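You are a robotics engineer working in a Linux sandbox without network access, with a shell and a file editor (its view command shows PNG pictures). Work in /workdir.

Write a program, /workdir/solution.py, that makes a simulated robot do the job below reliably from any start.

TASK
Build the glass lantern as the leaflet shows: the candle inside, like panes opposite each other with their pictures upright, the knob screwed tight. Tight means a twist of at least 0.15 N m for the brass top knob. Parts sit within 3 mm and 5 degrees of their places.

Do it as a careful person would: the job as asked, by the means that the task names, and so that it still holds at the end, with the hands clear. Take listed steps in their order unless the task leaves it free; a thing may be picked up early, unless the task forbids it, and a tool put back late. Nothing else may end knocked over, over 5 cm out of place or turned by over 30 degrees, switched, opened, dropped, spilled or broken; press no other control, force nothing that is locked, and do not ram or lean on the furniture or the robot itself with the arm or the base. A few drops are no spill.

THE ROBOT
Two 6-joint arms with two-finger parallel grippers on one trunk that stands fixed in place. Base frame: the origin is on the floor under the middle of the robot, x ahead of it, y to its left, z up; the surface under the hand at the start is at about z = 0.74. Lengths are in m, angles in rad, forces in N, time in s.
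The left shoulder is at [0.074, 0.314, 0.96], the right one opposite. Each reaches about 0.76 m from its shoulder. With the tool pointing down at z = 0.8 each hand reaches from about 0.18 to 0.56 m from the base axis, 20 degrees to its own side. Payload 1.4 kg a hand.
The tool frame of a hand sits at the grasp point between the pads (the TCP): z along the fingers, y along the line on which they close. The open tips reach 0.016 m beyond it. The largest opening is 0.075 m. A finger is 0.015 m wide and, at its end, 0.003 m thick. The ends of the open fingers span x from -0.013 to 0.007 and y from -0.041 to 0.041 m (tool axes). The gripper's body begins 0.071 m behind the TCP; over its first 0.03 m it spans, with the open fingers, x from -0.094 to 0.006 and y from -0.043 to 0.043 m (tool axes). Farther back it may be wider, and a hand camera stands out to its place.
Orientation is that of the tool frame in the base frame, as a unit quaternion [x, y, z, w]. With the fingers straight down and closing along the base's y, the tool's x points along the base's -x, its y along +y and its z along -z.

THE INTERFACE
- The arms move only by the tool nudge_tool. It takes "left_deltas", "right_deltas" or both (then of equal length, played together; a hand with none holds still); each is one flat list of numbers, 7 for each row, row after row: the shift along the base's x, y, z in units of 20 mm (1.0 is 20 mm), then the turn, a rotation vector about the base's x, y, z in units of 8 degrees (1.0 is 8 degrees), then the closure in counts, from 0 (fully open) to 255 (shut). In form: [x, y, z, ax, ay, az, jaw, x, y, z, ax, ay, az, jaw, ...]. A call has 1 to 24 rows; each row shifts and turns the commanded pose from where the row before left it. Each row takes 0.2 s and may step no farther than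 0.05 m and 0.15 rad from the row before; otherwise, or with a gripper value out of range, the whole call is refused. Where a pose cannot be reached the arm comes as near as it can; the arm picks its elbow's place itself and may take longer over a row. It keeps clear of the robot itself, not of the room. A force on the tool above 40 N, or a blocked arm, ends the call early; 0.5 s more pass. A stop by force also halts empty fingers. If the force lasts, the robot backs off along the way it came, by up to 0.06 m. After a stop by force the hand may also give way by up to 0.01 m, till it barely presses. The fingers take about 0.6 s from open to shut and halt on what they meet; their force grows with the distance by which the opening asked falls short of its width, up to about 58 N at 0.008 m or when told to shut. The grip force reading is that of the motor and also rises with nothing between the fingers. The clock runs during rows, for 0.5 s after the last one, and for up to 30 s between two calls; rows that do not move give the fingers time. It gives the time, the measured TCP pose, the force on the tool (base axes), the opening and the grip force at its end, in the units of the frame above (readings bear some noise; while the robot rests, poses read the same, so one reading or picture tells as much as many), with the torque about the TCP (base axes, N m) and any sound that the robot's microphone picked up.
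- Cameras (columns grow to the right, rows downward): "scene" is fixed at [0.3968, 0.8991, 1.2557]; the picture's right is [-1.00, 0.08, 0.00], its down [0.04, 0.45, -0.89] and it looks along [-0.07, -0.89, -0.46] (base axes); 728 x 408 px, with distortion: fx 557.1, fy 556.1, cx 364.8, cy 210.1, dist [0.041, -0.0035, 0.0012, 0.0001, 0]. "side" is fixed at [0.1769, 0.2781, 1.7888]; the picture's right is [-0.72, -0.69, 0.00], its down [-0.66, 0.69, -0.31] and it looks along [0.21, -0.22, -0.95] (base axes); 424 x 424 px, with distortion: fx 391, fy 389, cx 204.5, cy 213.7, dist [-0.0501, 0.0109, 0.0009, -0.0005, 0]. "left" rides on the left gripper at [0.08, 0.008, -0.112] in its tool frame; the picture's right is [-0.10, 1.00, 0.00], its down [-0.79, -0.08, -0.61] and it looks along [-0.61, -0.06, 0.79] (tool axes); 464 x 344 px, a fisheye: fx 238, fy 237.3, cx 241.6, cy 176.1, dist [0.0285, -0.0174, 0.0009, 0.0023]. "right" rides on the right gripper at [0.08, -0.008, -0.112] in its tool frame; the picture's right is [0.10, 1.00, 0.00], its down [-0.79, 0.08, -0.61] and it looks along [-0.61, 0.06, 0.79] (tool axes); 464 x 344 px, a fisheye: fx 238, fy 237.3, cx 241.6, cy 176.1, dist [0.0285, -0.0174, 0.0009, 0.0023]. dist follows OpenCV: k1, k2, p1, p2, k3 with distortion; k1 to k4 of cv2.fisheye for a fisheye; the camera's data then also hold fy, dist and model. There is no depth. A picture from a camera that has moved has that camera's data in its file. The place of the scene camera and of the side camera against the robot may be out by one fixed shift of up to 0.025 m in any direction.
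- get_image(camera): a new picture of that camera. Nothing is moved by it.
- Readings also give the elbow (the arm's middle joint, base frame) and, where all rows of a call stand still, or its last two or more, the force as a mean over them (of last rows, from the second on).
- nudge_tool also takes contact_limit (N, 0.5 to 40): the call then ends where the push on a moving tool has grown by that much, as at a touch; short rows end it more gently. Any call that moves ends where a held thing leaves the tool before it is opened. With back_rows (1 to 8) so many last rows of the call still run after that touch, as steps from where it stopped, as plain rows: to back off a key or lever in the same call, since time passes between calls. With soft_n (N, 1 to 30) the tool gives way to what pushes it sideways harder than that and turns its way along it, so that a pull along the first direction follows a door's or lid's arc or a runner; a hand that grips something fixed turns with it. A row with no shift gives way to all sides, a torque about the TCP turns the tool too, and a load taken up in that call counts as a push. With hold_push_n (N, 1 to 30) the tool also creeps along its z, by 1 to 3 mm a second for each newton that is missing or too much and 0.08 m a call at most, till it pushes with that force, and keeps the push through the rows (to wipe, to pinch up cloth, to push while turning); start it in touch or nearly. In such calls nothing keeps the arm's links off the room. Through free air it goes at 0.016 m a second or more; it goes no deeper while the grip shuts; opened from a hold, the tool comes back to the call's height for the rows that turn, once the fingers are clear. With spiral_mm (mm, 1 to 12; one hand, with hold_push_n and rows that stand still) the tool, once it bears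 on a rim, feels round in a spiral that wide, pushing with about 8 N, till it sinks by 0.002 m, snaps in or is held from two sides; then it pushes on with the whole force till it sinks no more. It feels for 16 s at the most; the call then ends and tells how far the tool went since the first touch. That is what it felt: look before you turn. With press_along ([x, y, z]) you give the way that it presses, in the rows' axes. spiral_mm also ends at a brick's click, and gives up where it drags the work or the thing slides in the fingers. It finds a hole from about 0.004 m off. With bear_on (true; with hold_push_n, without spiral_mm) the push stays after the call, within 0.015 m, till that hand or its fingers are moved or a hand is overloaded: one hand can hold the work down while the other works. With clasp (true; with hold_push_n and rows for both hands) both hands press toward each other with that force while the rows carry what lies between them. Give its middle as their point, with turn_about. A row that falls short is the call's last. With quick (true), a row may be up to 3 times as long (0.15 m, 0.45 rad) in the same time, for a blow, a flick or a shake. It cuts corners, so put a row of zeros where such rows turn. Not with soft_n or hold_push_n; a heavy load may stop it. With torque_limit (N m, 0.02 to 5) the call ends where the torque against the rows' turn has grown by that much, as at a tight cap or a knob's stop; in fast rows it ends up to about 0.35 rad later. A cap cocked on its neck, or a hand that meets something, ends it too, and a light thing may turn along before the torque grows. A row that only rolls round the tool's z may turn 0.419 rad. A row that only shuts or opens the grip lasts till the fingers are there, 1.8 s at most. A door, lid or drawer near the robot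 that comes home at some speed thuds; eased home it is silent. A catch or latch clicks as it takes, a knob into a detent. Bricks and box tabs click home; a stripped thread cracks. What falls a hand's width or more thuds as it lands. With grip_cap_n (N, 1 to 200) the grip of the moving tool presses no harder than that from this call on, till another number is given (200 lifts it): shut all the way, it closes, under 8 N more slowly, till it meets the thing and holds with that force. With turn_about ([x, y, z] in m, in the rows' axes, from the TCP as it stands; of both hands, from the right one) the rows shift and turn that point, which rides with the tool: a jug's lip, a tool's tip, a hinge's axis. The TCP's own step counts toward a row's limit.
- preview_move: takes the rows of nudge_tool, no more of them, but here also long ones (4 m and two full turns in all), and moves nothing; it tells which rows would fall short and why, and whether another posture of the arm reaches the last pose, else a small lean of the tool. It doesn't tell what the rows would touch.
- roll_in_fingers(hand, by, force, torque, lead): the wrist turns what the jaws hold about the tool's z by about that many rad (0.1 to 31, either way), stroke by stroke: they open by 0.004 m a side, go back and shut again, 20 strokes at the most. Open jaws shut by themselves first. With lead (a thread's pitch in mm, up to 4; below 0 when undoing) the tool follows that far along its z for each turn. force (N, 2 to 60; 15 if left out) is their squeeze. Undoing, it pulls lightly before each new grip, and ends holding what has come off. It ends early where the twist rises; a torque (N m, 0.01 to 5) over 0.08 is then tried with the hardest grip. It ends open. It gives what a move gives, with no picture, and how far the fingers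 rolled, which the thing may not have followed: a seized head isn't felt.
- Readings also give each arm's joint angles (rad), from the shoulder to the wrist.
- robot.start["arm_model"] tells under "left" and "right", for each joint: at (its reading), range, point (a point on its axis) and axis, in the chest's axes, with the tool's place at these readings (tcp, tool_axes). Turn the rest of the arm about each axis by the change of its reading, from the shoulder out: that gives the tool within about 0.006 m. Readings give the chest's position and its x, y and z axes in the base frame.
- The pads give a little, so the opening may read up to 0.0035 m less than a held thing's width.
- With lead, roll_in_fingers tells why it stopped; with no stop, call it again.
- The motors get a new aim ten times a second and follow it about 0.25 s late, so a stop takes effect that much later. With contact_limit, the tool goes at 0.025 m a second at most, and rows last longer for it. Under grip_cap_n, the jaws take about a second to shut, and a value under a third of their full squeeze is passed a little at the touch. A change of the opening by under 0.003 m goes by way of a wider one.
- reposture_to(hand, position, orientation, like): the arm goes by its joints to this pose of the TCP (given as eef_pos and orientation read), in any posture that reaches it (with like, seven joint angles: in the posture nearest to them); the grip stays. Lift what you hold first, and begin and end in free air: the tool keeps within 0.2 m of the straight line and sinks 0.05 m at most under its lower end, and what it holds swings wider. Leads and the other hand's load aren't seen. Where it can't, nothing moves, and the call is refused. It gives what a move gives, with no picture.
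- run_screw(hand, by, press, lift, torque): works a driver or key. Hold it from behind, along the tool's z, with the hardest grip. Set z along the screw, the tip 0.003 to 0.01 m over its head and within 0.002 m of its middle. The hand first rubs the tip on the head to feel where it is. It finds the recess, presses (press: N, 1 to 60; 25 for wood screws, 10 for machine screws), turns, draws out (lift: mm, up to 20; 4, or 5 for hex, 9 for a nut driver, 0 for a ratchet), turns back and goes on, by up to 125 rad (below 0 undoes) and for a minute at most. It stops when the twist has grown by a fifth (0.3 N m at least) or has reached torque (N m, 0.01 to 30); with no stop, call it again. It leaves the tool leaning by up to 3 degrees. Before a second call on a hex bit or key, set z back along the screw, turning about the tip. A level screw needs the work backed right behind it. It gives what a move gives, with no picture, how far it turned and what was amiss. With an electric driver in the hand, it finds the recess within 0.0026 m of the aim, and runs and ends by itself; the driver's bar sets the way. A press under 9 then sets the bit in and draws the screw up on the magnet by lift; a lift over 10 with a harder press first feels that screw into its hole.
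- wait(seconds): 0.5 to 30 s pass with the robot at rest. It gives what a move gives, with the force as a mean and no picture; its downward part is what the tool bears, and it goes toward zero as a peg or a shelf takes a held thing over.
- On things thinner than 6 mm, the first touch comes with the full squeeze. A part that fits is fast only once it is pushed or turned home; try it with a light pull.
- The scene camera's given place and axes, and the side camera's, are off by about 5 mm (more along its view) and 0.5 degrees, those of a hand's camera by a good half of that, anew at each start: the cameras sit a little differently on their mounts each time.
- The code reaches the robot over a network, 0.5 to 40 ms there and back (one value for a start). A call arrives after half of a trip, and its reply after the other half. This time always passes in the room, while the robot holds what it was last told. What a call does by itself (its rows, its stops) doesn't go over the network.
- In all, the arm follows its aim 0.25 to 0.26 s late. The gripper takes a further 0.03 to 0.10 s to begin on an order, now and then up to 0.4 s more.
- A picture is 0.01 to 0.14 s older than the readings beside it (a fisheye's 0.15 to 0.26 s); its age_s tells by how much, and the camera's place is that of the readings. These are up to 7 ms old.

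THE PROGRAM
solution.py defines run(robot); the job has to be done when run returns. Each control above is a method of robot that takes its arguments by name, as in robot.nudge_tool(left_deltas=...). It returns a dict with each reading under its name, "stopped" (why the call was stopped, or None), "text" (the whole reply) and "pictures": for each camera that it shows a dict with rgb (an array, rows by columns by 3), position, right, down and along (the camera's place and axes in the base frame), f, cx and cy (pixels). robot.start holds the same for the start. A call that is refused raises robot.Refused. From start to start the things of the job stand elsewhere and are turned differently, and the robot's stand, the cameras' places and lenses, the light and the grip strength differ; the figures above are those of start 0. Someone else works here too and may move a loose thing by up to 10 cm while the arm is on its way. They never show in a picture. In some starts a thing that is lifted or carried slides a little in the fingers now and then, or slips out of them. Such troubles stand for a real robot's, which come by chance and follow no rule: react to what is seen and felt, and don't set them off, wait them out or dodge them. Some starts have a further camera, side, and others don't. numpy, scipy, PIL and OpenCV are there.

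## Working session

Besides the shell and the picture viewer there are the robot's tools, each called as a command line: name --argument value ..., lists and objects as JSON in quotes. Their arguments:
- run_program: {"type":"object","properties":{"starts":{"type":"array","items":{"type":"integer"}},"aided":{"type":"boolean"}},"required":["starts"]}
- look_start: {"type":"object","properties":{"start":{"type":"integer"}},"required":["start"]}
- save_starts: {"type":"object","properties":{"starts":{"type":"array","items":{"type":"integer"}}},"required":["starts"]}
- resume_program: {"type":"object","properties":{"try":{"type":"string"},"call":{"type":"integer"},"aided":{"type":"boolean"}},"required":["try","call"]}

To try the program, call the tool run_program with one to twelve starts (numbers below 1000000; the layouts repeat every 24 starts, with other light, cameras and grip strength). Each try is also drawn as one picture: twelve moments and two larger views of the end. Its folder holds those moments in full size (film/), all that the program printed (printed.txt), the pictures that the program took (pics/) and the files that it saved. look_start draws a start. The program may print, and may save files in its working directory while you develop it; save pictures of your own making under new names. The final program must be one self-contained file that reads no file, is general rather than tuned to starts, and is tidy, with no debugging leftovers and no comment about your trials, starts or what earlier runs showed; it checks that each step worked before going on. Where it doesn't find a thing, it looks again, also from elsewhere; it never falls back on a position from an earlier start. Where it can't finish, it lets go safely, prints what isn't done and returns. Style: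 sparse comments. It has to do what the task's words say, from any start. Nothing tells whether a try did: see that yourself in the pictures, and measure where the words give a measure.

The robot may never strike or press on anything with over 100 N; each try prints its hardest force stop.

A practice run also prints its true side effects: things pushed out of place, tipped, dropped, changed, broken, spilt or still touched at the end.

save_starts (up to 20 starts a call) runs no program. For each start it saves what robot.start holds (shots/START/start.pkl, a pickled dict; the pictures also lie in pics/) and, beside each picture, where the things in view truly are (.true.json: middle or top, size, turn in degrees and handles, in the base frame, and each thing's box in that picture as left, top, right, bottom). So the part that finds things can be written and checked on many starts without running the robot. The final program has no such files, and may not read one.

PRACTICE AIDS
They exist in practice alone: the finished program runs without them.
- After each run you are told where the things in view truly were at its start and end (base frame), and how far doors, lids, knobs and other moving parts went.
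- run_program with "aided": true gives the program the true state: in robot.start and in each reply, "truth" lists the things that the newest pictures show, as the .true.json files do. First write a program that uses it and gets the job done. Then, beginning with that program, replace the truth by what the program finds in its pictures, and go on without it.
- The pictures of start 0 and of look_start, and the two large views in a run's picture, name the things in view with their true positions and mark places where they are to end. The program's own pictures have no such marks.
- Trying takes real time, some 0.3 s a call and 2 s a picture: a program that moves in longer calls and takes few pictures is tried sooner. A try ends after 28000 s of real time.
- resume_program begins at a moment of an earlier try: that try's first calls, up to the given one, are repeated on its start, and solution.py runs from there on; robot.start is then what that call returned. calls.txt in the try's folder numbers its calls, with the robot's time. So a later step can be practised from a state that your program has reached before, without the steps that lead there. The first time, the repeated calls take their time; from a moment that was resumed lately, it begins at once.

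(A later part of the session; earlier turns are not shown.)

```bash
cd /workdir; cat src/a_geom.py src/b_shape.py src/c_view.py
```

```text
"""Builds the glass lantern: cup, candle, posts, panes, roof, cowl and knob."""
import collections
import functools
import itertools

import cv2
import numpy as np
from scipy.spatial import ConvexHull
from scipy.spatial.transform import Rotation

# ---------------------------------------------------------------- geometry

X, Y, Z = np.eye(3)
DOWN = np.diag([-1.0, 1.0, -1.0])
TABLE = 0.74
rad = np.radians
norm = np.linalg.norm


class Trouble(Exception):
    """A step that did not work out."""


def rx(a):
    c, s = np.cos(a), np.sin(a)
    return np.array([[1, 0, 0], [0, c, -s], [0, s, c]])


def ry(a):
    c, s = np.cos(a), np.sin(a)
    return np.array([[c, 0, s], [0, 1, 0], [-s, 0, c]])


def rz(a):
    c, s = np.cos(a), np.sin(a)
    return np.array([[c, -s, 0], [s, c, 0], [0, 0, 1]])


def rot(v):
    return cv2.Rodrigues(np.array(v, float))[0]


def rotvec(R):
    return Rotation.from_matrix(R).as_rotvec()


def skew(v):
    return np.array([[0, -v[2], v[1]], [v[2], 0, -v[0]], [-v[1], v[0], 0]])


def unit(v):
    return v / (norm(v, axis=-1, keepdims=True) + 1e-12)


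def pose(R=np.eye(3), p=0):
    T = np.eye(4)
    T[:3, :3], T[:3, 3] = R, p
    return T


def shift(*p):
    return pose(p=p)


def inv(T):
    return pose(T[:3, :3].T, -T[:3, :3].T @ T[:3, 3])


def apply(T, points):
    return points @ T[:3, :3].T + T[:3, 3]


def twist(x):
    return pose(rot(x[3:]), x[:3])


def untwist(T):
    return np.r_[T[:3, 3], rotvec(T[:3, :3])]


def adjoint(T):
    A = np.zeros((6, 6))
    A[:3, :3] = A[3:, 3:] = T[:3, :3]
    A[:3, 3:] = skew(T[:3, 3]) @ T[:3, :3]
    return A


def blend(A, B, t):
    turn = rotvec(B[:3, :3] @ A[:3, :3].T)
    return pose(rot(t * turn) @ A[:3, :3], A[:3, 3] + t * (B[:3, 3] - A[:3, 3]))


def lean(T):
    return np.arccos(np.clip(T[2, 2], -1, 1))


def heading(T):
    return np.arctan2(T[1, 0] - T[0, 1], T[0, 0] + T[1, 1])


def turns(count):
    return [pose(rz(2 * np.pi * k / count)) for k in range(count)]


def aligned(T, other, folds):
    """T, turned by its own symmetry so that it points most nearly like the other pose."""
    angle, step = heading(inv(T) @ other), 2 * np.pi / folds
    return T @ pose(rz(angle if folds > 4 else step * round(angle / step)))


def corners(lo, hi):
    return np.array(list(itertools.product(*zip(lo, hi))), float)


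class Solid:
    """A convex body, kept as its bounding planes."""

    def __init__(self, points):
        self.points = np.array(points, float)
        planes = np.unique(ConvexHull(self.points).equations.round(6), axis=0)
        self.normals, self.offsets = planes[:, :3], planes[:, 3]
        self.centre = self.points.mean(0)
        self.radius = norm(self.points - self.centre, axis=1).max()

    def distance(self, points):
        return (points @ self.normals.T + self.offsets).max(1)

    def rind(self, step):
        """Points on the edges and faces, about one step apart."""
        rows = [self.points]
        for a, b, c in self.points[ConvexHull(self.points).simplices]:
            n = int(2 * max(norm(a - b), norm(b - c), norm(c - a)) / step) + 1
            rows += [a + (b - a) * i / n + np.outer(np.arange(n + 1 - i), c - a) / n for i in range(n + 1)]
        rows = np.vstack(rows)
        return rows[np.unique(np.round(rows / step), axis=0, return_index=True)[1]]

    def hides(self, points, eye, grow):
        start = points @ self.normals.T + self.offsets - grow
        end = self.normals @ eye + self.offsets - grow
        t = start / (start - end + 1e-12)
        enter = np.where(start > end, t, 0).max(1).clip(0)
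        leave = np.where(start < end, t, 1).min(1).clip(None, 1)
        return enter < leave


# ---------------------------------------------------------------- kinematics

UPPER, FORE, FORE_ANGLE = 0.264, np.hypot(0.245, 0.06), np.arctan2(0.06, 0.245)
WRIST = np.array([0.044, 0, 0.1663])
LOWEST = np.array([-1.5, -1.2, 0.5, -1.536, 0.4, -2.059])
HIGHEST = np.array([1.5, 1.7, 2.9, 1.536, 2.74, 2.059])


def chain(side, q):
    """Joint points, joint axes and tool pose; side is 1 for the left arm, -1 for the right."""
    R = rz(-side * q[0])
    base = np.array([0.06, 0.3 * side, 0.96])
    shoulder = base + 0.02 * R[:, 0]
    elbow = shoulder + R @ ry(q[1]) @ [0, 0, UPPER]
    pitch = elbow + R @ ry(q[1] + q[2] - np.pi / 2) @ [0.245, 0, 0.06]
    P = R @ ry(q[1] + q[2] + q[3] - np.pi)
    wrist = pitch - 0.074 * P[:, 2]
    Q = P @ rx(side * (q[4] - np.pi / 2))
    tool = Q @ rz(side * q[5]) @ DOWN
    axes = np.array([-side * Z, R[:, 1], R[:, 1], R[:, 1], side * P[:, 0], side * Q[:, 2]])
    return np.array([base, shoulder, elbow, pitch, wrist, wrist]), axes, pose(tool, wrist + tool @ WRIST)


def joints_for(side, T):
    """Joint angles for a tool pose; out of reach, the elbow comes out straight."""
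    R = T[:3, :3]
    w = T[:3, 3] - R @ WRIST - [0.06, 0.3 * side, 0.96]
    yaw = np.arctan2(w[1], w[0])
    M = rz(-yaw) @ R @ DOWN
    phi = np.arctan2(M[0, 2], M[2, 2])
    r, z = np.hypot(w[0], w[1]) - 0.02 + 0.074 * np.sin(phi), w[2] + 0.074 * np.cos(phi)
    span = np.hypot(r, z)
    bend = np.arccos(min(1, max(-1, (span ** 2 - UPPER ** 2 - FORE ** 2) / (2 * UPPER * FORE))))
    lift = np.arctan2(r, z) - np.arctan2(FORE * np.sin(bend), UPPER + FORE * np.cos(bend))
    return np.array([-side * yaw, lift, bend + FORE_ANGLE, phi + np.pi - lift - bend - FORE_ANGLE,
                     np.pi / 2 - side * np.arcsin(min(1, max(-1, M[1, 2]))), side * np.arctan2(M[1, 0], M[1, 1])])


def leeway(q):
    return min((q - LOWEST).min(), (HIGHEST - q).min())


def sag_torques(side, q):
    points, axes, tool = chain(side, q)
    places = np.array([points[1:3].mean(0), points[2:4].mean(0), points[4], apply(tool, np.array([-0.04, 0, -0.11]))])
    carried = np.array([[0, 0, 0, 0], [1.4, 1, 0.5, 1], [0, 1, 0.5, 1], [0, 0, 0.5, 1], [0, 0, 0, 1], [0, 0, 0, 1]])
    lever = carried @ places - carried.sum(1)[:, None] * points
    return 9.81 * (axes[:, 1] * lever[:, 0] - axes[:, 0] * lever[:, 1])


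# ---------------------------------------------------------------- shapes

class Shape:
    """Edges, skin and convex bodies of a part, with z along its upright axis."""

    def __init__(self, colour, folds):
        self.colour, self.folds = colour, folds
        self.edges, self.skin = np.zeros((0, 13)), np.zeros((0, 6))
        self.solids, self.cones, self.wells = [], [], []

    def line(self, a, b, face, other=None, step=0.004, sharp=True):
        """An edge between two faces; one that is not sharp shows only as an outline."""
        a, b = np.array(a, float), np.array(b, float)
        count = max(2, round(norm(b - a) / step))
        trim = min(0.0015 / norm(b - a), 0.25)
        rest = np.r_[unit(b - a), face, face if other is None else other, sharp]
        self.edges = np.vstack([self.edges] + [np.r_[a + t * (b - a), rest] for t in np.linspace(trim, 1 - trim, count)])

    def box(self, lo, hi, step=0.004, drawn=True):
        lo, hi = np.array(lo, float), np.array(hi, float)
        self.solids.append(Solid(corners(lo, hi)))
        axes = np.eye(3)
        for i, j, k in ((0, 1, 2), (1, 2, 0), (2, 0, 1)):
            across = [np.linspace(lo[n], hi[n], 2 * max(2, int((hi[n] - lo[n]) / 0.008)) + 1)[1::2] for n in (j, k)]
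            for side, level in ((-1, lo[i]), (1, hi[i])):
                points = [np.r_[level * axes[i] + u * axes[j] + v * axes[k], side * axes[i]] for u, v in itertools.product(*across)]
                self.skin = np.vstack([self.skin, points])
            for a, b in itertools.product((-1, 1), repeat=2) if drawn else ():
                p = (hi if a > 0 else lo) * axes[j] + (hi if b > 0 else lo) * axes[k]
                self.line(p + lo * axes[i], p + hi * axes[i], a * axes[j], b * axes[k], step)

    def opening(self, x, y, z, a, b):
        rim = [(x - a, y - b, z), (x + a, y - b, z), (x + a, y + b, z), (x - a, y + b, z)]
        for i in range(4):
            self.line(rim[i - 1], rim[i], Z, step=0.003)

    def ring(self, r, z, below=(0, 1), above=(0, 1), sharp=True):
        count = int(np.clip(2 * np.pi * r / 0.003, 12, 48))
        rows = [np.r_[R @ [r, 0, z], R @ Y, R @ [below[0], 0, below[1]], R @ [above[0], 0, above[1]], sharp]
                for R in map(rz, np.arange(count) * 2 * np.pi / count)]
        self.edges = np.vstack([self.edges, rows])

    def well(self, r, floor, top):
        self.ring(r, top)
        self.wells.append((top, np.array([np.r_[S[:3, :3] @ [r, 0, floor], S[:3, 1], 0, 0, 0] for S in turns(48)])))

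    def lathe(self, profile, sharp):
        """A convex turned body from (radius, height) pairs; sharp lists the pairs that are creases."""
        profile = np.array(profile, float)
        along = unit(np.diff(profile, axis=0))
        faces = np.vstack([[0, -1], along[:, ::-1] * [1, -1], [0, 1]])
        spokes = [rz(a) for a in np.arange(16) * np.pi / 8]
        self.solids.append(Solid([R @ [r, 0, z] for r, z in profile for R in spokes]))
        for i, (r, z) in enumerate(profile):
            self.ring(r, z, faces[i], faces[i + 1], i in sharp)
        self.cones += [(a, b, n) for a, b, n in zip(profile, profile[1:], faces[1:]) if norm(b - a) > 0.004]
        closed = np.vstack([[0, profile[0, 1]], profile, [0, profile[-1, 1]]])
        for a, b, n in zip(closed, closed[1:], faces):
            count = max(1, round(norm(b - a) / 0.007))
            for r, z in a + np.outer(np.arange(count) + 0.5, b - a) / count:
                self.skin = np.vstack([self.skin] + [np.r_[R @ [r, 0, z], R @ [n[0], 0, n[1]]] for R in spokes])

    def unhidden(self, points, eye):
        return ~np.any([solid.hides(points, eye, -3e-4) for solid in self.solids] + [np.zeros(len(points))], axis=0)

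    def contour(self, eye):
        """Points and directions of the edges that show from the eye, and the way out of the shape at its outline."""
        sight = unit(eye - self.edges[:, :3])
        facing = np.c_[(sight * self.edges[:, 6:9]).sum(1), (sight * self.edges[:, 9:12]).sum(1)]
        outline = facing.min(1) < 0.03
        rows = np.c_[self.edges[:, :6], (self.edges[:, 6:9] + self.edges[:, 9:12]) * outline[:, None]]
        rows = [rows[(facing.max(1) > 0.03) & ((self.edges[:, 12] > 0) | outline)]]
        for a, b, n in self.cones:
            cosine = (n[0] * a[0] - n[1] * (eye[2] - a[1])) / (n[0] * np.hypot(*eye[:2]) + 1e-12)
            for side in (-1, 1) if abs(cosine) < 0.97 else ():
                R = rz(np.arctan2(eye[1], eye[0]) + side * np.arccos(cosine))
                start, span = R @ [a[0], 0, a[1]], R @ [b[0] - a[0], 0, b[1] - a[1]]
                count = round(norm(span) / 0.0025)
                rows += [np.r_[start + span * (k + 0.5) / count, unit(span), R @ [n[0], 0, n[1]]] for k in range(count)]
        rows = np.vstack(rows)
        rows = [rows[self.unhidden(rows[:, :3], eye)]]
        for top, floor in self.wells if eye[2] > 0.05 else ():
            passing = floor[:, :2] + (eye[:2] - floor[:, :2]) * (top - floor[0, 2]) / (eye[2] - floor[0, 2])
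            rows.append(floor[norm(passing, axis=1) < floor[0, 0] - 0.001])
        points, directions, faces = np.hsplit(np.vstack(rows), 3)
        out = unit(np.cross(directions, eye - points))
        out *= np.sign((out * faces).sum(1))[:, None]
        return points, directions, out * self.unhidden(2 * (points + 0.002 * out) - eye, eye)[:, None]

    def surface(self, eye):
        points = self.skin[(unit(eye - self.skin[:, :3]) * self.skin[:, 3:]).sum(1) > 0.3, :3]
        points = points[::len(points) // 250 + 1]
        return points[self.unhidden(points, eye)]

    def hull(self):
        return np.vstack([solid.points for solid in self.solids])

    def rind(self):
        return np.vstack([solid.rind(0.008) for solid in self.solids])

    def bounds(self):
        return self.hull.min(0), self.hull.max(0)

    @property
    def middle(self):
        return np.mean(self.bounds, 0)


def plinth_shape():
    shape = Shape('dark', 4)
    shape.box((-0.07, -0.07, 0.0016), (0.07, 0.07, 0.026))
    shape.well(0.0268, 0.014, 0.026)
    for x, y in itertools.product((-0.05, 0.05), repeat=2):
        shape.opening(x, y, 0.026, 0.0068, 0.0068)
    return shape


def roof_shape():
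    shape = Shape('dark', 4)
    shape.box((-0.067, -0.067, 0.0009), (0.067, 0.067, 0.012))
    shape.box((-0.0199, -0.0199, 0.012), (0.0199, 0.0199, 0.032), step=0.003)
    shape.box((-0.003, -0.003, 0.032), (0.003, 0.003, 0.058), drawn=False)
    for x, y in itertools.product((-0.05, 0.05), repeat=2):
        shape.opening(x, y, 0.012, 0.0068, 0.0068)
    for side in (-0.0312, 0.0312):
        shape.opening(side, 0, 0.012, 0.0032, 0.0146)
        shape.opening(0, side, 0.012, 0.0146, 0.0032)
    return shape


def post_shape():
    shape = Shape('wood', 4)
    half, groove, tenon = 0.0089, 0.0023, 0.0057
    shape.box((-half, -half, 0), (half, half, 0.12), drawn=False)
    for R in map(rz, np.arange(4) * np.pi / 2):
        shape.line(R @ [half, half, 0], R @ [half, half, 0.12], R @ X, R @ Y, step=0.006)
        for side in (-1, 1):
            shape.line(R @ [half, side * groove, 0], R @ [half, side * groove, 0.12], R @ X, step=0.006)
            for z, end in ((0, -Z), (0.12, Z)):
                shape.line(R @ [half, side * groove, z], R @ [half, side * half, z], R @ X, end, step=0.002)
        for z, end in ((-0.0107, -Z), (0.1307, Z)):
            shape.line(R @ [tenon, -0.005, z], R @ [tenon, 0.005, z], R @ X, end, step=0.002, sharp=False)
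    shape.box((-tenon, -tenon, -0.0107), (tenon, tenon, 0.1307), drawn=False)
    return shape


def slab_shape(colour, x, y, foot, top, step):
    shape = Shape(colour, 2)
    shape.box((-x, -y, foot), (x, y, top), step)
    return shape


def round_shape(colour, *pieces):
    shape = Shape(colour, 24)
    for profile, sharp in pieces:
        shape.lathe(profile, sharp)
    return shape


PLINTH, ROOF, POST = plinth_shape(), roof_shape(), post_shape()
RACK, BOARD = (slab_shape('board', 0.135, 0.12, 0.001, top, 0.006) for top in (0.018, 0.012))
PANES = [slab_shape(colour, 0.044, 0.0015, 0, 0.118, 0.004) for colour in ('orange', 'green')]
CANDLE = round_shape('wax', ([(0.0202, 0), (0.0202, 0.0365)], [0, 1]))
KNOB = round_shape('brass', ([(0.0098, 0), (0.0098, 0.0145)], [0]), ([(0.014, 0.0145), (0.014, 0.024), (0.011, 0.0275)], [0]))
COWL = round_shape('copper', ([(0.0279, 0), (0.0279, 0.0098), (0.008, 0.016)], [0, 1]))
COWL.ring(0.0035, 0.016)
CUP = round_shape('brass', ([(0.026, 0), (0.026, 0.024)], [1]))
CUP.edges = CUP.edges[CUP.edges[:, 2] > 0]  # the mirroring wall hides its foot
CUP.well(0.0228, 0.0035, 0.024)


# ---------------------------------------------------------------- pictures

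# Ranges of hue (degrees), saturation and brightness, as logarithms against the table's colour.
COLOURS = {
    'dark': [((-10, 37), (0.09, 0.5), (-2.6, -0.45)), ((-10, 55), (0.09, 0.7), (-2.6, -1.2))],
    'wood': [((44, 58), (0.33, 0.58), (-1.5, -0.25)), ((42, 58), (0.33, 0.7), (-2.0, -0.9))],
    'board': [((48, 80), (0.19, 0.32), (-0.7, 0.5))],
    'copper': [((29, 50), (0.5, 1.1), (-1.6, 0.4))],
    'brass': [((62, 90), (0.42, 2.0), (-1.8, 0.6))],
    'wax': [((35, 100), (0.035, 0.16), (-0.1, 0.7)), ((48, 100), (0.05, 0.18), (-0.6, 0.7))],
    'orange': [((-20, 47), (0.48, 1.2), (-1.4, 0.1)), ((-50, 45), (0.12, 1.2), (-2.4, -0.9))],
    'green': [((92, 230), (0.12, 1.0), (-1.4, 0.1)), ((75, 260), (0.06, 1.0), (-2.4, -0.8))],
    'table': [((-180, 360), (-1, 0.035), (-0.6, 0.3))],
}


def within(value, limits, soft):
    return np.clip(np.minimum(value - limits[0], limits[1] - value) / soft + 1, 0, 1)


def chroma(rgb):
    level = np.log(cv2.GaussianBlur(rgb.astype(np.float32), (0, 0), 0.7) + 12)
    return level[..., :2] - level[..., 1:], level[..., 1]


def hidden(points, eye, things, blockers=()):
    """Which points the things, or further (solids, pose, growth) triples, hide from the eye."""
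    result, rays = np.zeros(len(points), bool), unit(points - eye)
    for solids, T, grow in list(blockers) + [(thing.shape.solids, thing.pose, 5e-4) for thing in things]:
        back = inv(T)
        for solid in solids:
            towards = apply(T, solid.centre) - eye
            near = ~result & (rays @ towards > np.sqrt(max(0, towards @ towards - (solid.radius + 2 * grow) ** 2)) - 1e-9)
            near |= norm(towards) < solid.radius + 2 * grow
            if near.any():
                result[near] |= solid.hides(apply(back, points[near]), apply(back, eye), grow)
    return result


class View:
    """A hand camera's picture, with the camera's pose in the base frame."""

    def __init__(self, picture, arm):
        self.rgb, self.arm, self.q, self.opening = picture['rgb'], arm, arm.q, arm.opening
        self.focal, self.centre = np.array([picture['f'], picture['fy']]), np.array([picture['cx'], picture['cy']])
        self.dist = np.r_[np.array(picture['dist'])[::-1], 1]
        self.masks, self.other_hand = {}, hand_solids(arm.other.tool(), arm.other.opening, own=False)
        self.place()

    def place(self):
        self.tool = self.arm.tool(self.q)
        self.pose = self.tool @ twist(self.arm.errors[12:18]) @ self.arm.mount
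        self.eye = self.pose[:3, 3]
        self.blockers = hand_solids(self.tool, self.opening, own=True) + self.other_hand

    def light(self):
        return cv2.GaussianBlur(((self.rgb / 128) ** 2.1 * 128).astype(np.float32), (0, 0), 0.6)

    def tones(self):
        cast, level = chroma(self.rgb)
        cast = (cast - self.arm.tint) * (self.rgb.min(2) < 245)[..., None]
        saturation = norm(cast, axis=2)
        table = level[(saturation < 0.02) & (level > np.log(120))]
        level = level - (np.percentile(table, 65) if len(table) > 2000 else np.log(200))
        clipped = (self.rgb[..., 0] > 249) & (level < cast[..., 1] - 0.03)
        saturation[clipped] = np.maximum(saturation[clipped], 0.22)
        return np.degrees(np.arctan2(cast[..., 1], cast[..., 0]) + 1.5) % 360 - np.degrees(1.5), saturation, level

    def mask(self, colour):
        """How well each pixel fits the colour, from 0 to 1."""
        if colour not in self.masks:
            hue, saturation, level = self.tones
            fits = [within(hue, a, 5) * within(saturation, b, 0.015 + 0.1 * saturation) * within(level, c, 0.2) for a, b, c in COLOURS[colour]]
            self.masks[colour] = mask = np.max(fits, 0).astype(np.float32)
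            if colour in ('brass', 'copper', 'orange', 'green'):  # highlights and pictures belong to them
                outlines = cv2.findContours((mask > 0.5).astype(np.uint8), cv2.RETR_EXTERNAL, cv2.CHAIN_APPROX_SIMPLE)[0]
                cv2.drawContours(mask, outlines, -1, 1.0, cv2.FILLED)
        return self.masks[colour]

    def project(self, points):
        p = (points - self.eye) @ self.pose[:3, :3]
        r = np.hypot(p[..., 0], p[..., 1]) + 1e-12
        angle = np.arctan2(r, p[..., 2])
        bent = angle * np.polyval(self.dist, np.minimum(angle ** 2, 2.0))
        return p[..., :2] * (bent / r)[..., None] * self.focal + self.centre

    def sees(self, points, others=()):
        """Which points lie in the picture and are hidden neither by the hand nor by the other things."""
        size = np.array(self.rgb.shape[1::-1])
        off = self.project(points) - size / 2
        seen = (abs(off) < size / 2 - 4).all(1) & (norm(off, axis=1) < 245)
        seen[seen] = ~hidden(points[seen], self.eye, others, self.blockers)
        return seen

    @staticmethod
    def sample(image, uv, mode=cv2.INTER_LINEAR):
        uv = uv.astype(np.float32)
        return cv2.remap(image, uv[..., 0], uv[..., 1], mode, borderMode=cv2.BORDER_REPLICATE)

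    def edge_near(self, uv, normals, reach, colour, outline):
        """Offset along each (outward) normal to the most likely edge, and how much that edge counts."""
        steps = np.arange(-int(reach) - 4, int(reach) + 4.01, 0.5)
        line = uv[:, None] + steps[None, :, None] * normals[:, None]
        along = normals[:, None, ::-1] * [1, -1]
        profile = sum(self.sample(self.light, line + a * along, cv2.INTER_CUBIC) for a in (-1, 0, 1)) / 3
        slope = norm(profile[:, 4:-2] - profile[:, 2:-4], axis=2)
        before, here, after = slope[:, :-2], slope[:, 1:-1], slope[:, 2:]
        offset = steps[4:-4] + 0.25 * (before - after) / np.minimum(before - 2 * here + after, -1e-6)
        strength = here / np.sqrt(profile[:, 4:-4].mean(2).clip(0) + 25)
        strength = np.minimum(strength, 1.5) * (here > before) * (here >= after) * (strength > 0.25)
        if colour:
            fits = self.sample(self.mask(colour), line)
            inner, outer = np.maximum(fits[:, :-8], fits[:, 2:-6]), fits[:, 8:]
            strength *= (0.15 + 0.85 * inner) * np.where(outline[:, None], 1 - 0.6 * outer, 0.1 + 0.9 * outer)
        best = np.arange(len(uv)), (strength * np.exp(-0.5 * (offset / reach) ** 2)).argmax(1)
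        return np.where(strength[best] > 0, offset[best], 0), np.minimum(strength[best], 1)

    def edge_terms(self, shape, T, reach, others, start):
        """Edge offsets in pixels, their weights and their slopes against a twist of T; the others hide it as at its start."""
        points, directions, out = shape.contour(apply(inv(T), self.eye))
        seen = self.sees(apply(T, points)) & (out.any(1) | (reach < 4) | (shape.colour is None))
        seen[seen] = ~hidden(apply(start, points[seen]), self.eye, others)
        points, directions, out = points[seen], directions[seen], out[seen]
        if len(points) < 12:
            return np.zeros(0), np.zeros(0), np.zeros((0, 6))
        uv = self.project(apply(T, points))
        slopes = np.stack([self.project(apply(T, points + 1e-5 * axis)) - uv for axis in np.eye(3)], 2) / 1e-5
        normals = unit(np.einsum('nij,nj->ni', slopes, directions)[:, ::-1] * [1, -1])
        slopes = np.einsum('ni,nij->nj', normals, slopes)
        sign = np.where((slopes * out).sum(1) < 0, -1, 1)[:, None]
        colour = None if shape in PANES and reach < 2.5 else shape.colour  # their rims are grey
        found = self.edge_near(uv, normals * sign, reach, colour, out.any(1))
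        return *found, sign * np.c_[slopes, np.cross(points, slopes)]

    def fill(self, shape, T, shifts, others=()):
        """For each shift of the shape: how well its colour fills it and stops at its outline, and how much of it shows."""
        eye = apply(inv(T), self.eye)
        skin, (points, _, out) = shape.surface(eye), shape.contour(eye)
        halo = (points + out * 3 * norm(eye) / self.focal[0])[out.any(1)]
        parts = []
        for points in (skin[::len(skin) // 50 + 1], halo[::len(halo) // 40 + 1]):
            points = apply(T, points) + shifts[:, None]
            seen = self.sees(points.reshape(-1, 3), others).reshape(points.shape[:2])
            fits = self.sample(self.mask(shape.colour), self.project(points))
            parts += [(fits * seen).sum(1) / (seen.sum(1) + 1e-6), seen.mean(1)]
        return parts[0] - 0.7 * parts[2], np.minimum(parts[1], parts[3])


def table_tint(views):
    """The table's colour cast in one camera: the commonest nearly grey cast on the table's plane."""
    spots, casts = np.array(list(itertools.product(np.arange(0.3, 0.62, 0.01), np.arange(-0.6, 0.6, 0.01), [TABLE]))), []
    for view in views:
        u, v = view.project(spots[view.sees(spots)]).astype(int).T
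        casts.append(chroma(view.rgb)[0][v, u][(view.rgb[v, u].max(1) < 250) & (view.rgb[v, u].min(1) > 90)])
    casts, tint = np.vstack(casts), np.array([-0.02, 0.05])
    for width in (0.08, 0.05, 0.03, 0.02):
        tint = np.median(np.vstack([tint, casts[norm(casts - tint, axis=1) < width]]), 0)
    return tint


class Link:
    """An unknown pose, held to its start within the given spread."""

    def __init__(self, start, spread=(1e-7,) * 6, seed=None):
        self.start, self.spread, self.pose = start, np.array(spread), start if seed is None else seed


def adjust(sights, reach):
    """Fits links to edges. A sight is a view, a shape, the links whose product is its pose, and what may hide it.

    Gives each sight's match and count of edge points, and the information gained on the links."""
    links = list(dict.fromkeys(link for sight in sights for link in sight[2]))
    prior = np.diag(np.concatenate([link.spread for link in links]) ** -2)
    for width in [w for w in (12, 8, 6, 5, 4, 4, 2.5, 2, 1.5, 1, 1) if w <= reach]:
        terms = []
        for k, (view, shape, factors, others) in enumerate(sights):
            T, start = (functools.reduce(np.matmul, poses) for poses in zip(*[(link.pose, link.start) for link in factors]))
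            offset, strength, slopes = view.edge_terms(shape, T, width, others, start)
            J, tail = np.zeros((len(offset), len(links), 6)), np.eye(4)
            for link in factors[::-1]:
                J[:, links.index(link)], tail = slopes @ adjoint(inv(tail)), link.pose @ tail
            weight = strength * min(1, 80 / (strength.sum() + 1e-9)) / 0.4 ** 2
            terms.append((offset, strength, weight, J.reshape(len(offset), len(prior)), np.full(len(offset), k)))
        offset, strength, weight, J, owner = map(np.concatenate, zip(*terms))
        away, step = np.concatenate([untwist(inv(link.start) @ link.pose) for link in links]), np.zeros(len(prior))
        for _ in range(3):
            trust = weight / (1 + ((offset - J @ step) / (0.45 * width)) ** 2)
            info = J.T @ (J * trust[:, None])
            step = np.linalg.solve(info + prior, J.T @ (trust * offset) - prior @ away)
        for link, part in zip(links, step.reshape(-1, 6)):
            link.pose = link.pose @ twist(part)
    hits = np.minimum(2.5 * strength, 1) * np.exp(-0.5 * ((offset - J @ step) / 0.7) ** 2)
    counts = np.bincount(owner, minlength=len(sights))
    return np.bincount(owner, hits, len(sights)) / np.maximum(counts, 1), counts, info


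class Fit:
    """One shape's pose fitted to the edges in some views."""

    def __init__(self, views, shape, start, spread, reach=4, others=(), seed=None):
        link = Link(start, spread, seed)
        matches, counts, self.info = adjust([(view, shape, [link], others) for view in views], reach)
        self.pose, self.count, self.match = link.pose, counts.sum(), matches @ counts / max(counts.sum(), 1)
```

```bash
cd /workdir; cat src/d_arm.py src/e_calib.py src/f_find.py
```

```text
# ---------------------------------------------------------------- arms

# Sections of a finger: z, the far end of its x, and its inner and outer y.
FINGER = [[(0.016, -0.011, 0, 0.003), (-0.0085, -0.025, 0, 0.0065)],
          [(-0.0085, -0.025, 0, 0.0065), (-0.023, -0.035, 0, 0.012), (-0.05, -0.053, 0, 0.023), (-0.066, -0.066, 0, 0.023)],
          [(0.008, -0.015, 0.002, 0.004), (-0.023, -0.048, 0.002, 0.009)],
          [(-0.023, -0.048, 0.002, 0.009), (-0.046, -0.094, 0.002, 0.016), (-0.066, -0.094, 0.002, 0.023)]]
FINGERS = {side: [Solid([(x, side * y, z) for z, far, *ys in part for x in (far, 0.007) for y in ys]) for part in FINGER] for side in (-1, 1)}
BODY = Solid(corners((-0.094, -0.046, -0.16), (0.01, 0.046, -0.066)))
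CAMERA = Solid(corners((0.06, -0.03, -0.145), (0.11, 0.03, -0.1)))
FULL_OPENING = 0.075

# What the motors do not read: joint offsets, sag per N m, the camera's twist about the TCP, the whole arm's twist.
USUAL_ERRORS = np.array([0, 0, 0, 0, 0, 0, 0, 1.1, -0.5, 10, 19, 25, 0, 0, 0, 0, -2.5, 0, 0, 0, 2, 0, -19, 0]) * 1e-3
ERROR_SPREAD = np.array([8, 9, 7, 50, 30, 40, 1, 0.4, 0.5, 5, 6, 20, 0.5, 0.6, 0.5, 4, 3.5, 10, 1.2, 1.5, 1, 2.5, 3.5, 1]) * 1e-3


FINGER_RIND = {side: np.vstack([part.rind(step) for part, step in zip(FINGERS[side], (0.005, 0.012, 0.007, 0.01))]) for side in (-1, 1)}
HAND_RIND = np.vstack([BODY.rind(0.016), CAMERA.rind(0.014)])


def hand_solids(tool, opening, own):
    """What a hand hides from its own camera, or from the other one."""
    fingers = [(FINGERS[side][:2 if own else 4], tool @ shift(0, side * opening / 2, 0), 8e-4 if own else 0.003) for side in (-1, 1)]
    return fingers + [([BODY] if own else [BODY, CAMERA], tool, 0.006)]


def finger_outline(opening):
    shape = Shape(None, 1)
    strokes = [((7.5, 2.5, 11), (7.5, 5.7, -7.5), 8), ((7.5, 10.7, -23), (7.5, 19.8, -45), 8), ((7.5, 22.5, -53), (7.5, 22.3, -64), 4),
               ((-13.1, 0, 8), (-37.9, 0, -30), 14), ((7.5, 0.8, 12.9), (7.5, 2.2, 12.9), 2)]
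    for side, (a, b, count) in itertools.product((-1, 1), strokes):
        a, b = ((np.array(p) / 1000 + opening / 2 * Y) * [1, side, 1] for p in (a, b))
        shape.line(a, b, X, step=norm(a - b) / count)
    return shape


class Arm:
    """One arm: its calibration, its motions in true poses, and its camera."""

    def __init__(self, robot, name):
        self.robot, self.name, self.side = robot, name, 1 if name == 'left' else -1
        self.set_errors(USUAL_ERRORS)
        self.read(robot.start)
        self.aim, self.bias, self.parked, self.swept = self.q, np.zeros(6), False, False
        self.jaw, self.width, self.match, self.tint = FULL_OPENING, 0, 0, np.zeros(2)
        self.other = self.held = self.grip = self.plan = None
        self.lens = picture = robot.start['pictures'][name]
        axes = Rotation.from_matrix(np.c_[picture['right'], picture['down'], picture['along']]).as_matrix()
        self.mount = inv(chain(self.side, self.q)[2]) @ pose(axes, picture['position'])

    def read(self, reply):
        self.q = np.delete(reply[self.name + '_joint angles'], 2)
        self.opening = reply[self.name + '_opening']
        self.force, self.torque = np.array(reply[self.name + '_ft_force']), np.array(reply[self.name + '_ft_torque'])

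    def set_errors(self, errors):
        self.errors, self.middle = errors, np.array([0.33, 0.3 * self.side, 0.88])
        self.home = joints_for(self.side, pose(DOWN, self.middle)) + errors[:6]
        self.frame = shift(*self.middle) @ twist(errors[18:]) @ shift(*-chain(self.side, self.home)[2][:3, 3])

    def true(self, q):
        return q + self.errors[:6] + self.errors[6:12] * sag_torques(self.side, q)

    def tool(self, q=None):
        return self.frame @ chain(self.side, self.true(self.q if q is None else q))[2]

    def solve(self, T):
        """The joint readings at which the tool truly has this pose."""
        q = joints_for(self.side, inv(self.frame) @ T) - self.errors[:6]
        return q if leeway(q) < -0.1 else 2 * q + self.errors[:6] - self.true(q)

    def send(self, aims, **options):
        """Runs through joint aims; tells whether all of them were carried out."""
        closure = float(np.clip(255 * (1 - self.jaw / FULL_OPENING), 0, 255))
        for first in range(0, len(aims), 24):
            rows, last = [], chain(self.side, self.aim)[2]
            for self.aim in aims[first:first + 24]:
                T = chain(self.side, self.aim)[2]
                rows += [*(T - last)[:3, 3] / 0.02, *rotvec(T[:3, :3] @ last[:3, :3].T) / rad(8), closure]
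                last = T
            reply = self.robot.nudge_tool(**{self.name + '_deltas': [float(v) for v in rows]}, **options)
            self.read(reply)
            if self.held:
                self.held.pose = self.tool() @ self.grip
            short = reply['stopped'] or 'out of reach' in reply['text']
            if short:
                self.aim = self.q
            if short and self.held:
                self.read(self.robot.wait(seconds=1))
            if self.held and self.opening < 0.4 * self.width:
                thing, self.held = self.held, None
                thing.lose('slipped out of the fingers')
            if short:
                return False
        return True

    def follow(self, path, loaded=False, rest=1, **options):
        """Follows joint readings, making up for how far the arm trails; in contact (loaded), as it last did in free air."""
        if not loaded:
            self.bias = self.aim - self.q
        aims = [np.clip(q + self.bias, LOWEST, HIGHEST) for q in path]
        return self.send(aims + aims[-1:] * rest, **options)

    def commanded(self):
        return self.tool(self.aim - self.bias)

    def line(self, A, B, step):
        turn = norm(rotvec(A[:3, :3].T @ B[:3, :3]))
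        count = int(max(norm((B - A)[:3, 3]) / step, turn / min(0.1, 6 * step))) + 1
        solved = [self.solve(blend(A, B, (k + 1) / count)) for k in range(count)]
        if min(map(leeway, solved)) < -0.03:
            raise Trouble('a straight move is out of reach')
        return solved

    def slide(self, T, step=0.01, loaded=False, **options):
        return self.follow(self.line(self.commanded() if loaded else self.tool(), T, step), loaded, **options)

    def settle(self, T, within=0.001, tip=np.zeros(3)):
        """Corrects until a point of the tool lies where this pose has it; the height matters less."""
        for _ in range(8):
            off = apply(self.tool(), tip) - apply(T, tip)
            if norm(off[:2]) < within and abs(off[2]) < within + 0.001:
                break
            self.slide(T)

    def set_jaw(self, opening, **options):
        self.jaw = opening
        self.send([self.aim] * 3, **options)

    def look(self):
        return View(self.robot.get_image(camera=self.name)['pictures'][self.name], self)

    def foresee(self, q):
        """The view that the camera would have at these joint readings, with the jaws open."""
        view = View(self.lens, self)
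        view.q, view.opening = q, self.opening if self.held else FULL_OPENING
        view.place()
        return view

    def find_fingers(self, views):
        """Corrects the camera's place on the hand by where the fingers show."""
        offsets = []
        for view in views:
            view.blockers, shape = [], finger_outline(view.opening)
            fits = [Fit([view], shape, view.tool, [0.003] * 3 + [1e-5] * 3, 6, seed=view.tool @ shift(x, y, 0))
                    for x in (-0.004, 0, 0.004) for y in (-0.002, 0.002)]
            offsets.append((inv(view.tool) @ max(fits, key=lambda fit: fit.match).pose)[:3, 3])
        self.mount = shift(*-np.median(offsets, 0)) @ self.mount
        for view in views:
            view.place()


# ---------------------------------------------------------------- calibration

class Calibration:
    """Least squares for both arms' errors and the poses of the things that they have sighted."""

    def __init__(self, arms):
        self.arms, self.marks, self.sightings = arms, [], []
        self.cov = np.diag(np.tile(ERROR_SPREAD, 2) ** 2)

    def terms(self, view, mark, seen, noise):
        """Error of one sighting, its slopes against all unknowns, and its covariance."""
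        arm, W = view.arm, self.marks[mark][0]
        points, axes, tool = chain(arm.side, arm.true(view.q))
        back, tool = adjoint(inv(W)), arm.frame @ tool
        joints = adjoint(inv(W) @ arm.frame) @ np.c_[np.cross(points, axes), axes].T
        points, axes, home = chain(arm.side, arm.home)
        offsets = joints - back[:, :3] @ np.cross(axes, home[:3, 3] - points).T
        J, first = np.zeros((6, 48 + 6 * len(self.marks))), 24 * self.arms.index(arm)
        J[:, first:first + 24] = np.c_[offsets, joints * sag_torques(arm.side, view.q), back @ adjoint(tool), back @ adjoint(shift(*arm.middle))]
        J[:, 48 + 6 * mark:54 + 6 * mark] = -np.eye(6)
        error = untwist(inv(W) @ tool @ twist(arm.errors[12:18]) @ arm.mount @ seen)
        return error, J, noise + 0.0012 ** 2 * joints @ joints.T

    def add(self, view, thing, fit):
        """Takes in a sighting; a thing that is not where it was counts as a new mark."""
        seen = inv(view.pose) @ fit.pose
        noise = np.linalg.inv(fit.info + 1e-2 * np.eye(6))
        if thing.mark is not None:
            turn = inv(fit.pose) @ aligned(fit.pose, self.marks[thing.mark][0], 4)
            seen, noise = seen @ turn, adjoint(inv(turn)) @ noise @ adjoint(inv(turn)).T
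            error, J, cov = self.terms(view, thing.mark, seen, noise)
            if error @ np.linalg.solve(cov + J @ self.cov @ J.T + np.diag([1e-3] * 3 + [5e-3] * 3) ** 2, error) > 40:
                thing.mark = None
        if thing.mark is None:
            thing.mark = len(self.marks)
            self.marks.append([view.pose @ seen, thing.shape is PLINTH])
        self.sightings.append((view, thing.mark, seen, noise))
        for _ in range(2):
            self.improve()
        thing.pose = self.marks[thing.mark][0]

    def improve(self):
        H = np.diag(np.r_[np.tile(ERROR_SPREAD, 2) ** -2, np.ones(6 * len(self.marks))])
        b = H @ np.r_[USUAL_ERRORS - self.arms[0].errors, USUAL_ERRORS - self.arms[1].errors, np.zeros(6 * len(self.marks))]
        for k, (W, on_table) in enumerate(self.marks):
            if on_table:
                index, weight = 48 + 6 * k + np.array([2, 3, 4]), np.array([0.0005, 0.002, 0.002]) ** -2
                H[index, index] += weight
                b[index] += weight * [TABLE - W[2, 3], -W[2, 1], W[2, 0]]
        for sighting in self.sightings:
            error, J, cov = self.terms(*sighting)
            weight = np.linalg.inv(cov)
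            weight /= 1 + (error @ weight @ error / 30 if sighting is not self.sightings[-1] else 0)
            H += J.T @ weight @ J
            b -= J.T @ weight @ error
        self.cov = np.linalg.inv(H)
        step = self.cov @ b
        for arm, part in zip(self.arms, step[:48].reshape(2, 24)):
            arm.set_errors(arm.errors + part)
        for mark, part in zip(self.marks, step[48:].reshape(-1, 6)):
            mark[0] = mark[0] @ twist(part)


# ---------------------------------------------------------------- finding things

class Thing:
    def __init__(self, name, shape, T=None):
        self.name, self.shape, self.pose = name, shape, T
        self.mark = self.seat = None
        self.play, self.lost = np.eye(4), False

    def lose(self, how):
        self.seat, self.play, self.lost = None, np.eye(4), True
        raise Trouble('the %s %s' % (self.name, how))

    @property
    def middle(self):
        return apply(self.pose, self.shape.middle)

    def distance(self, points):
        local = apply(inv(self.pose), np.atleast_2d(points))
        return np.min([solid.distance(local) for solid in self.shape.solids], 0)


def grid(half, step):
    line = np.arange(-round(half / step), round(half / step) + 1) * step
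    return np.array(list(itertools.product(line, line, [0])))


def blobs(views, colour, height, size, count, depth=(0.15, 0.75)):
    """The places on a level plane where the views show the most distinct patches of this colour and size."""
    xs, ys = np.arange(*depth, 0.005), np.arange(-0.72, 0.7, 0.005)
    cells = np.stack(np.meshgrid(xs, ys, [height], indexing='ij'), -1).reshape(len(xs), len(ys), 3)
    total, weight = np.zeros((2, len(xs), len(ys)))
    for view in views:
        seen = view.sees(cells.reshape(-1, 3)).reshape(total.shape) / (0.3 + norm(cells - view.eye, axis=2)) ** 4
        total += seen * view.sample(view.mask(colour), view.project(cells))
        weight += seen
    inner, outer = (cv2.GaussianBlur(total, (0, 0), s) / (cv2.GaussianBlur(weight, (0, 0), s) + 1) for s in (60 * size, 160 * size))
    contrast = inner - outer
    peaks = np.argwhere((contrast >= cv2.dilate(contrast, np.ones((5, 5)))) & (contrast > 0.04))
    return [cells[i, j] for i, j in sorted(peaks, key=lambda p: -contrast[tuple(p)])[:count]]


def filling(views, shape, T, shifts, others=()):
    scores, shown = np.moveaxis([view.fill(shape, T, shifts, others) for view in views], 1, 0)
    return (scores * shown).sum(0) / (shown.sum(0) + 0.1)


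def showing(views, shape, T, count, others=(), least=0.5):
    """The views that show the shape best."""
    shown = [view.fill(shape, T, np.zeros((1, 3)), others)[1][0] for view in views]
    order = np.argsort([-part ** 2 / norm(view.eye - T[:3, 3]) for part, view in zip(shown, views)])
    return [views[i] for i in order[:count] if shown[i] > least]


def search(views, shape, guesses, half, spread, others=(), tries=2):
    """The best fit among some guesses, each of which may be off sideways by up to half."""
    found = []
    for T in guesses:
        for shifts in (grid(half, half / 4), grid(half / 4, half / 8)):
            scores = filling(views, shape, T, shifts, others)
            T = shift(*shifts[scores.argmax()]) @ T
        found.append((scores.max(), T))
    fits = [Fit(views, shape, T, spread, 8, others) for _, T in sorted(found, key=lambda item: -item[0])[:tries]]
    for fit in fits:
        fit.fill = filling(views, shape, fit.pose, np.zeros((1, 3)), others)[0]
        fit.score = fit.match * max(fit.fill, 0)
    return max(fits, key=lambda fit: fit.score)


def yaws(place, foot):
    return [pose(rz(a), [*place[:2], foot]) for a in np.arange(6) * np.pi / 12]


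def resting(shape, place, boards):
    """The ways in which a part may rest at a place: on the table, on a board, across its edge or on its side."""
    if shape.folds == 4:
        return yaws(place, TABLE + 0.012 * (shape is ROOF))
    board = min(boards, key=lambda board: board.distance(place)[0])
    local, half = apply(inv(board.pose), place)[:2], board.shape.bounds[1]
    beyond = abs(local) - half[:2]
    gap = norm(beyond.clip(0)) + min(beyond.max(), 0)
    way = np.sign(local) * (beyond.clip(0) if gap > 0 else beyond == beyond.max())
    (radius, _, height), foot = shape.bounds[1], shape.hull[shape.hull[:, 2] < 1e-4, 0].max()
    levels = [TABLE] * int(gap > foot - 0.008) + [TABLE + half[2]] * int(gap < 0.008)
    found = [shift(*place[:2], level) for level in levels]
    if -0.008 < gap < foot + 0.012:
        tilt = np.arcsin(min(0.7, half[2] / (foot + np.clip(gap - 0.15 * height, 0, foot))))
        R = rz(heading(board.pose) + np.arctan2(way[1], way[0])) @ ry(tilt)
        found.append(pose(R, [*(place - R[:, 2] * height / 2)[:2], TABLE + foot * np.sin(tilt)]))
    if height > 1.5 * radius:
        level = TABLE + half[2] * (gap < 0) + radius
        found += [pose(rz(a) @ ry(np.pi / 2), [*place[:2], level]) @ shift(0, 0, -height / 2) for a in np.arange(12) * np.pi / 6]
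    return found


def sight_slab(view, shape, place, half):
    """The plinth or the roof near a place, in a view whose pose is known only roughly."""
    return search([view], shape, resting(shape, place, ()), half, [0.02] * 3 + [0.1] * 3)


def find_part(views, shape, others, boards, depth):
    """The best fit of a part anywhere on the table, or None."""
    size, fits = 2 * shape.bounds[1][0], []
    places = blobs(views, shape.colour, TABLE + 0.02, size, 12, depth)
    for place in [p for p in places if all(thing.distance(p) > 0.004 for thing in others)][:4]:
        near = showing(views, shape, shift(*place[:2], TABLE + 0.006), 4, others)
        if near:
            spread = [0.004, 0.004, 0.002] + [0.1 if shape is ROOF else 0.03] * 2 + [0.1]
            fits.append(search(near, shape, resting(shape, place, boards), 0.01 + 0.05 * size, spread, others, tries=3))
            if fits[-1].score > 0.45:
                break
    return max(fits, key=lambda fit: fit.score, default=None)


def find_boards(views):
    """The rack on the left and the plain board on the right."""
    found = []
    for shape, place in zip((RACK, BOARD), sorted(blobs(views, 'board', TABLE + 0.015, 0.25, 2), key=lambda p: -p[1])):
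        T = shift(*place[:2], TABLE)
        near = showing(views, shape, T, 5, least=0.3)
        found.append(search(near, shape, [T @ pose(rz(a)) for a in rad([-6, 0, 6])], 0.06, [0.01, 0.01, 0.002, 0.003, 0.003, 0.05]))
    return found
```

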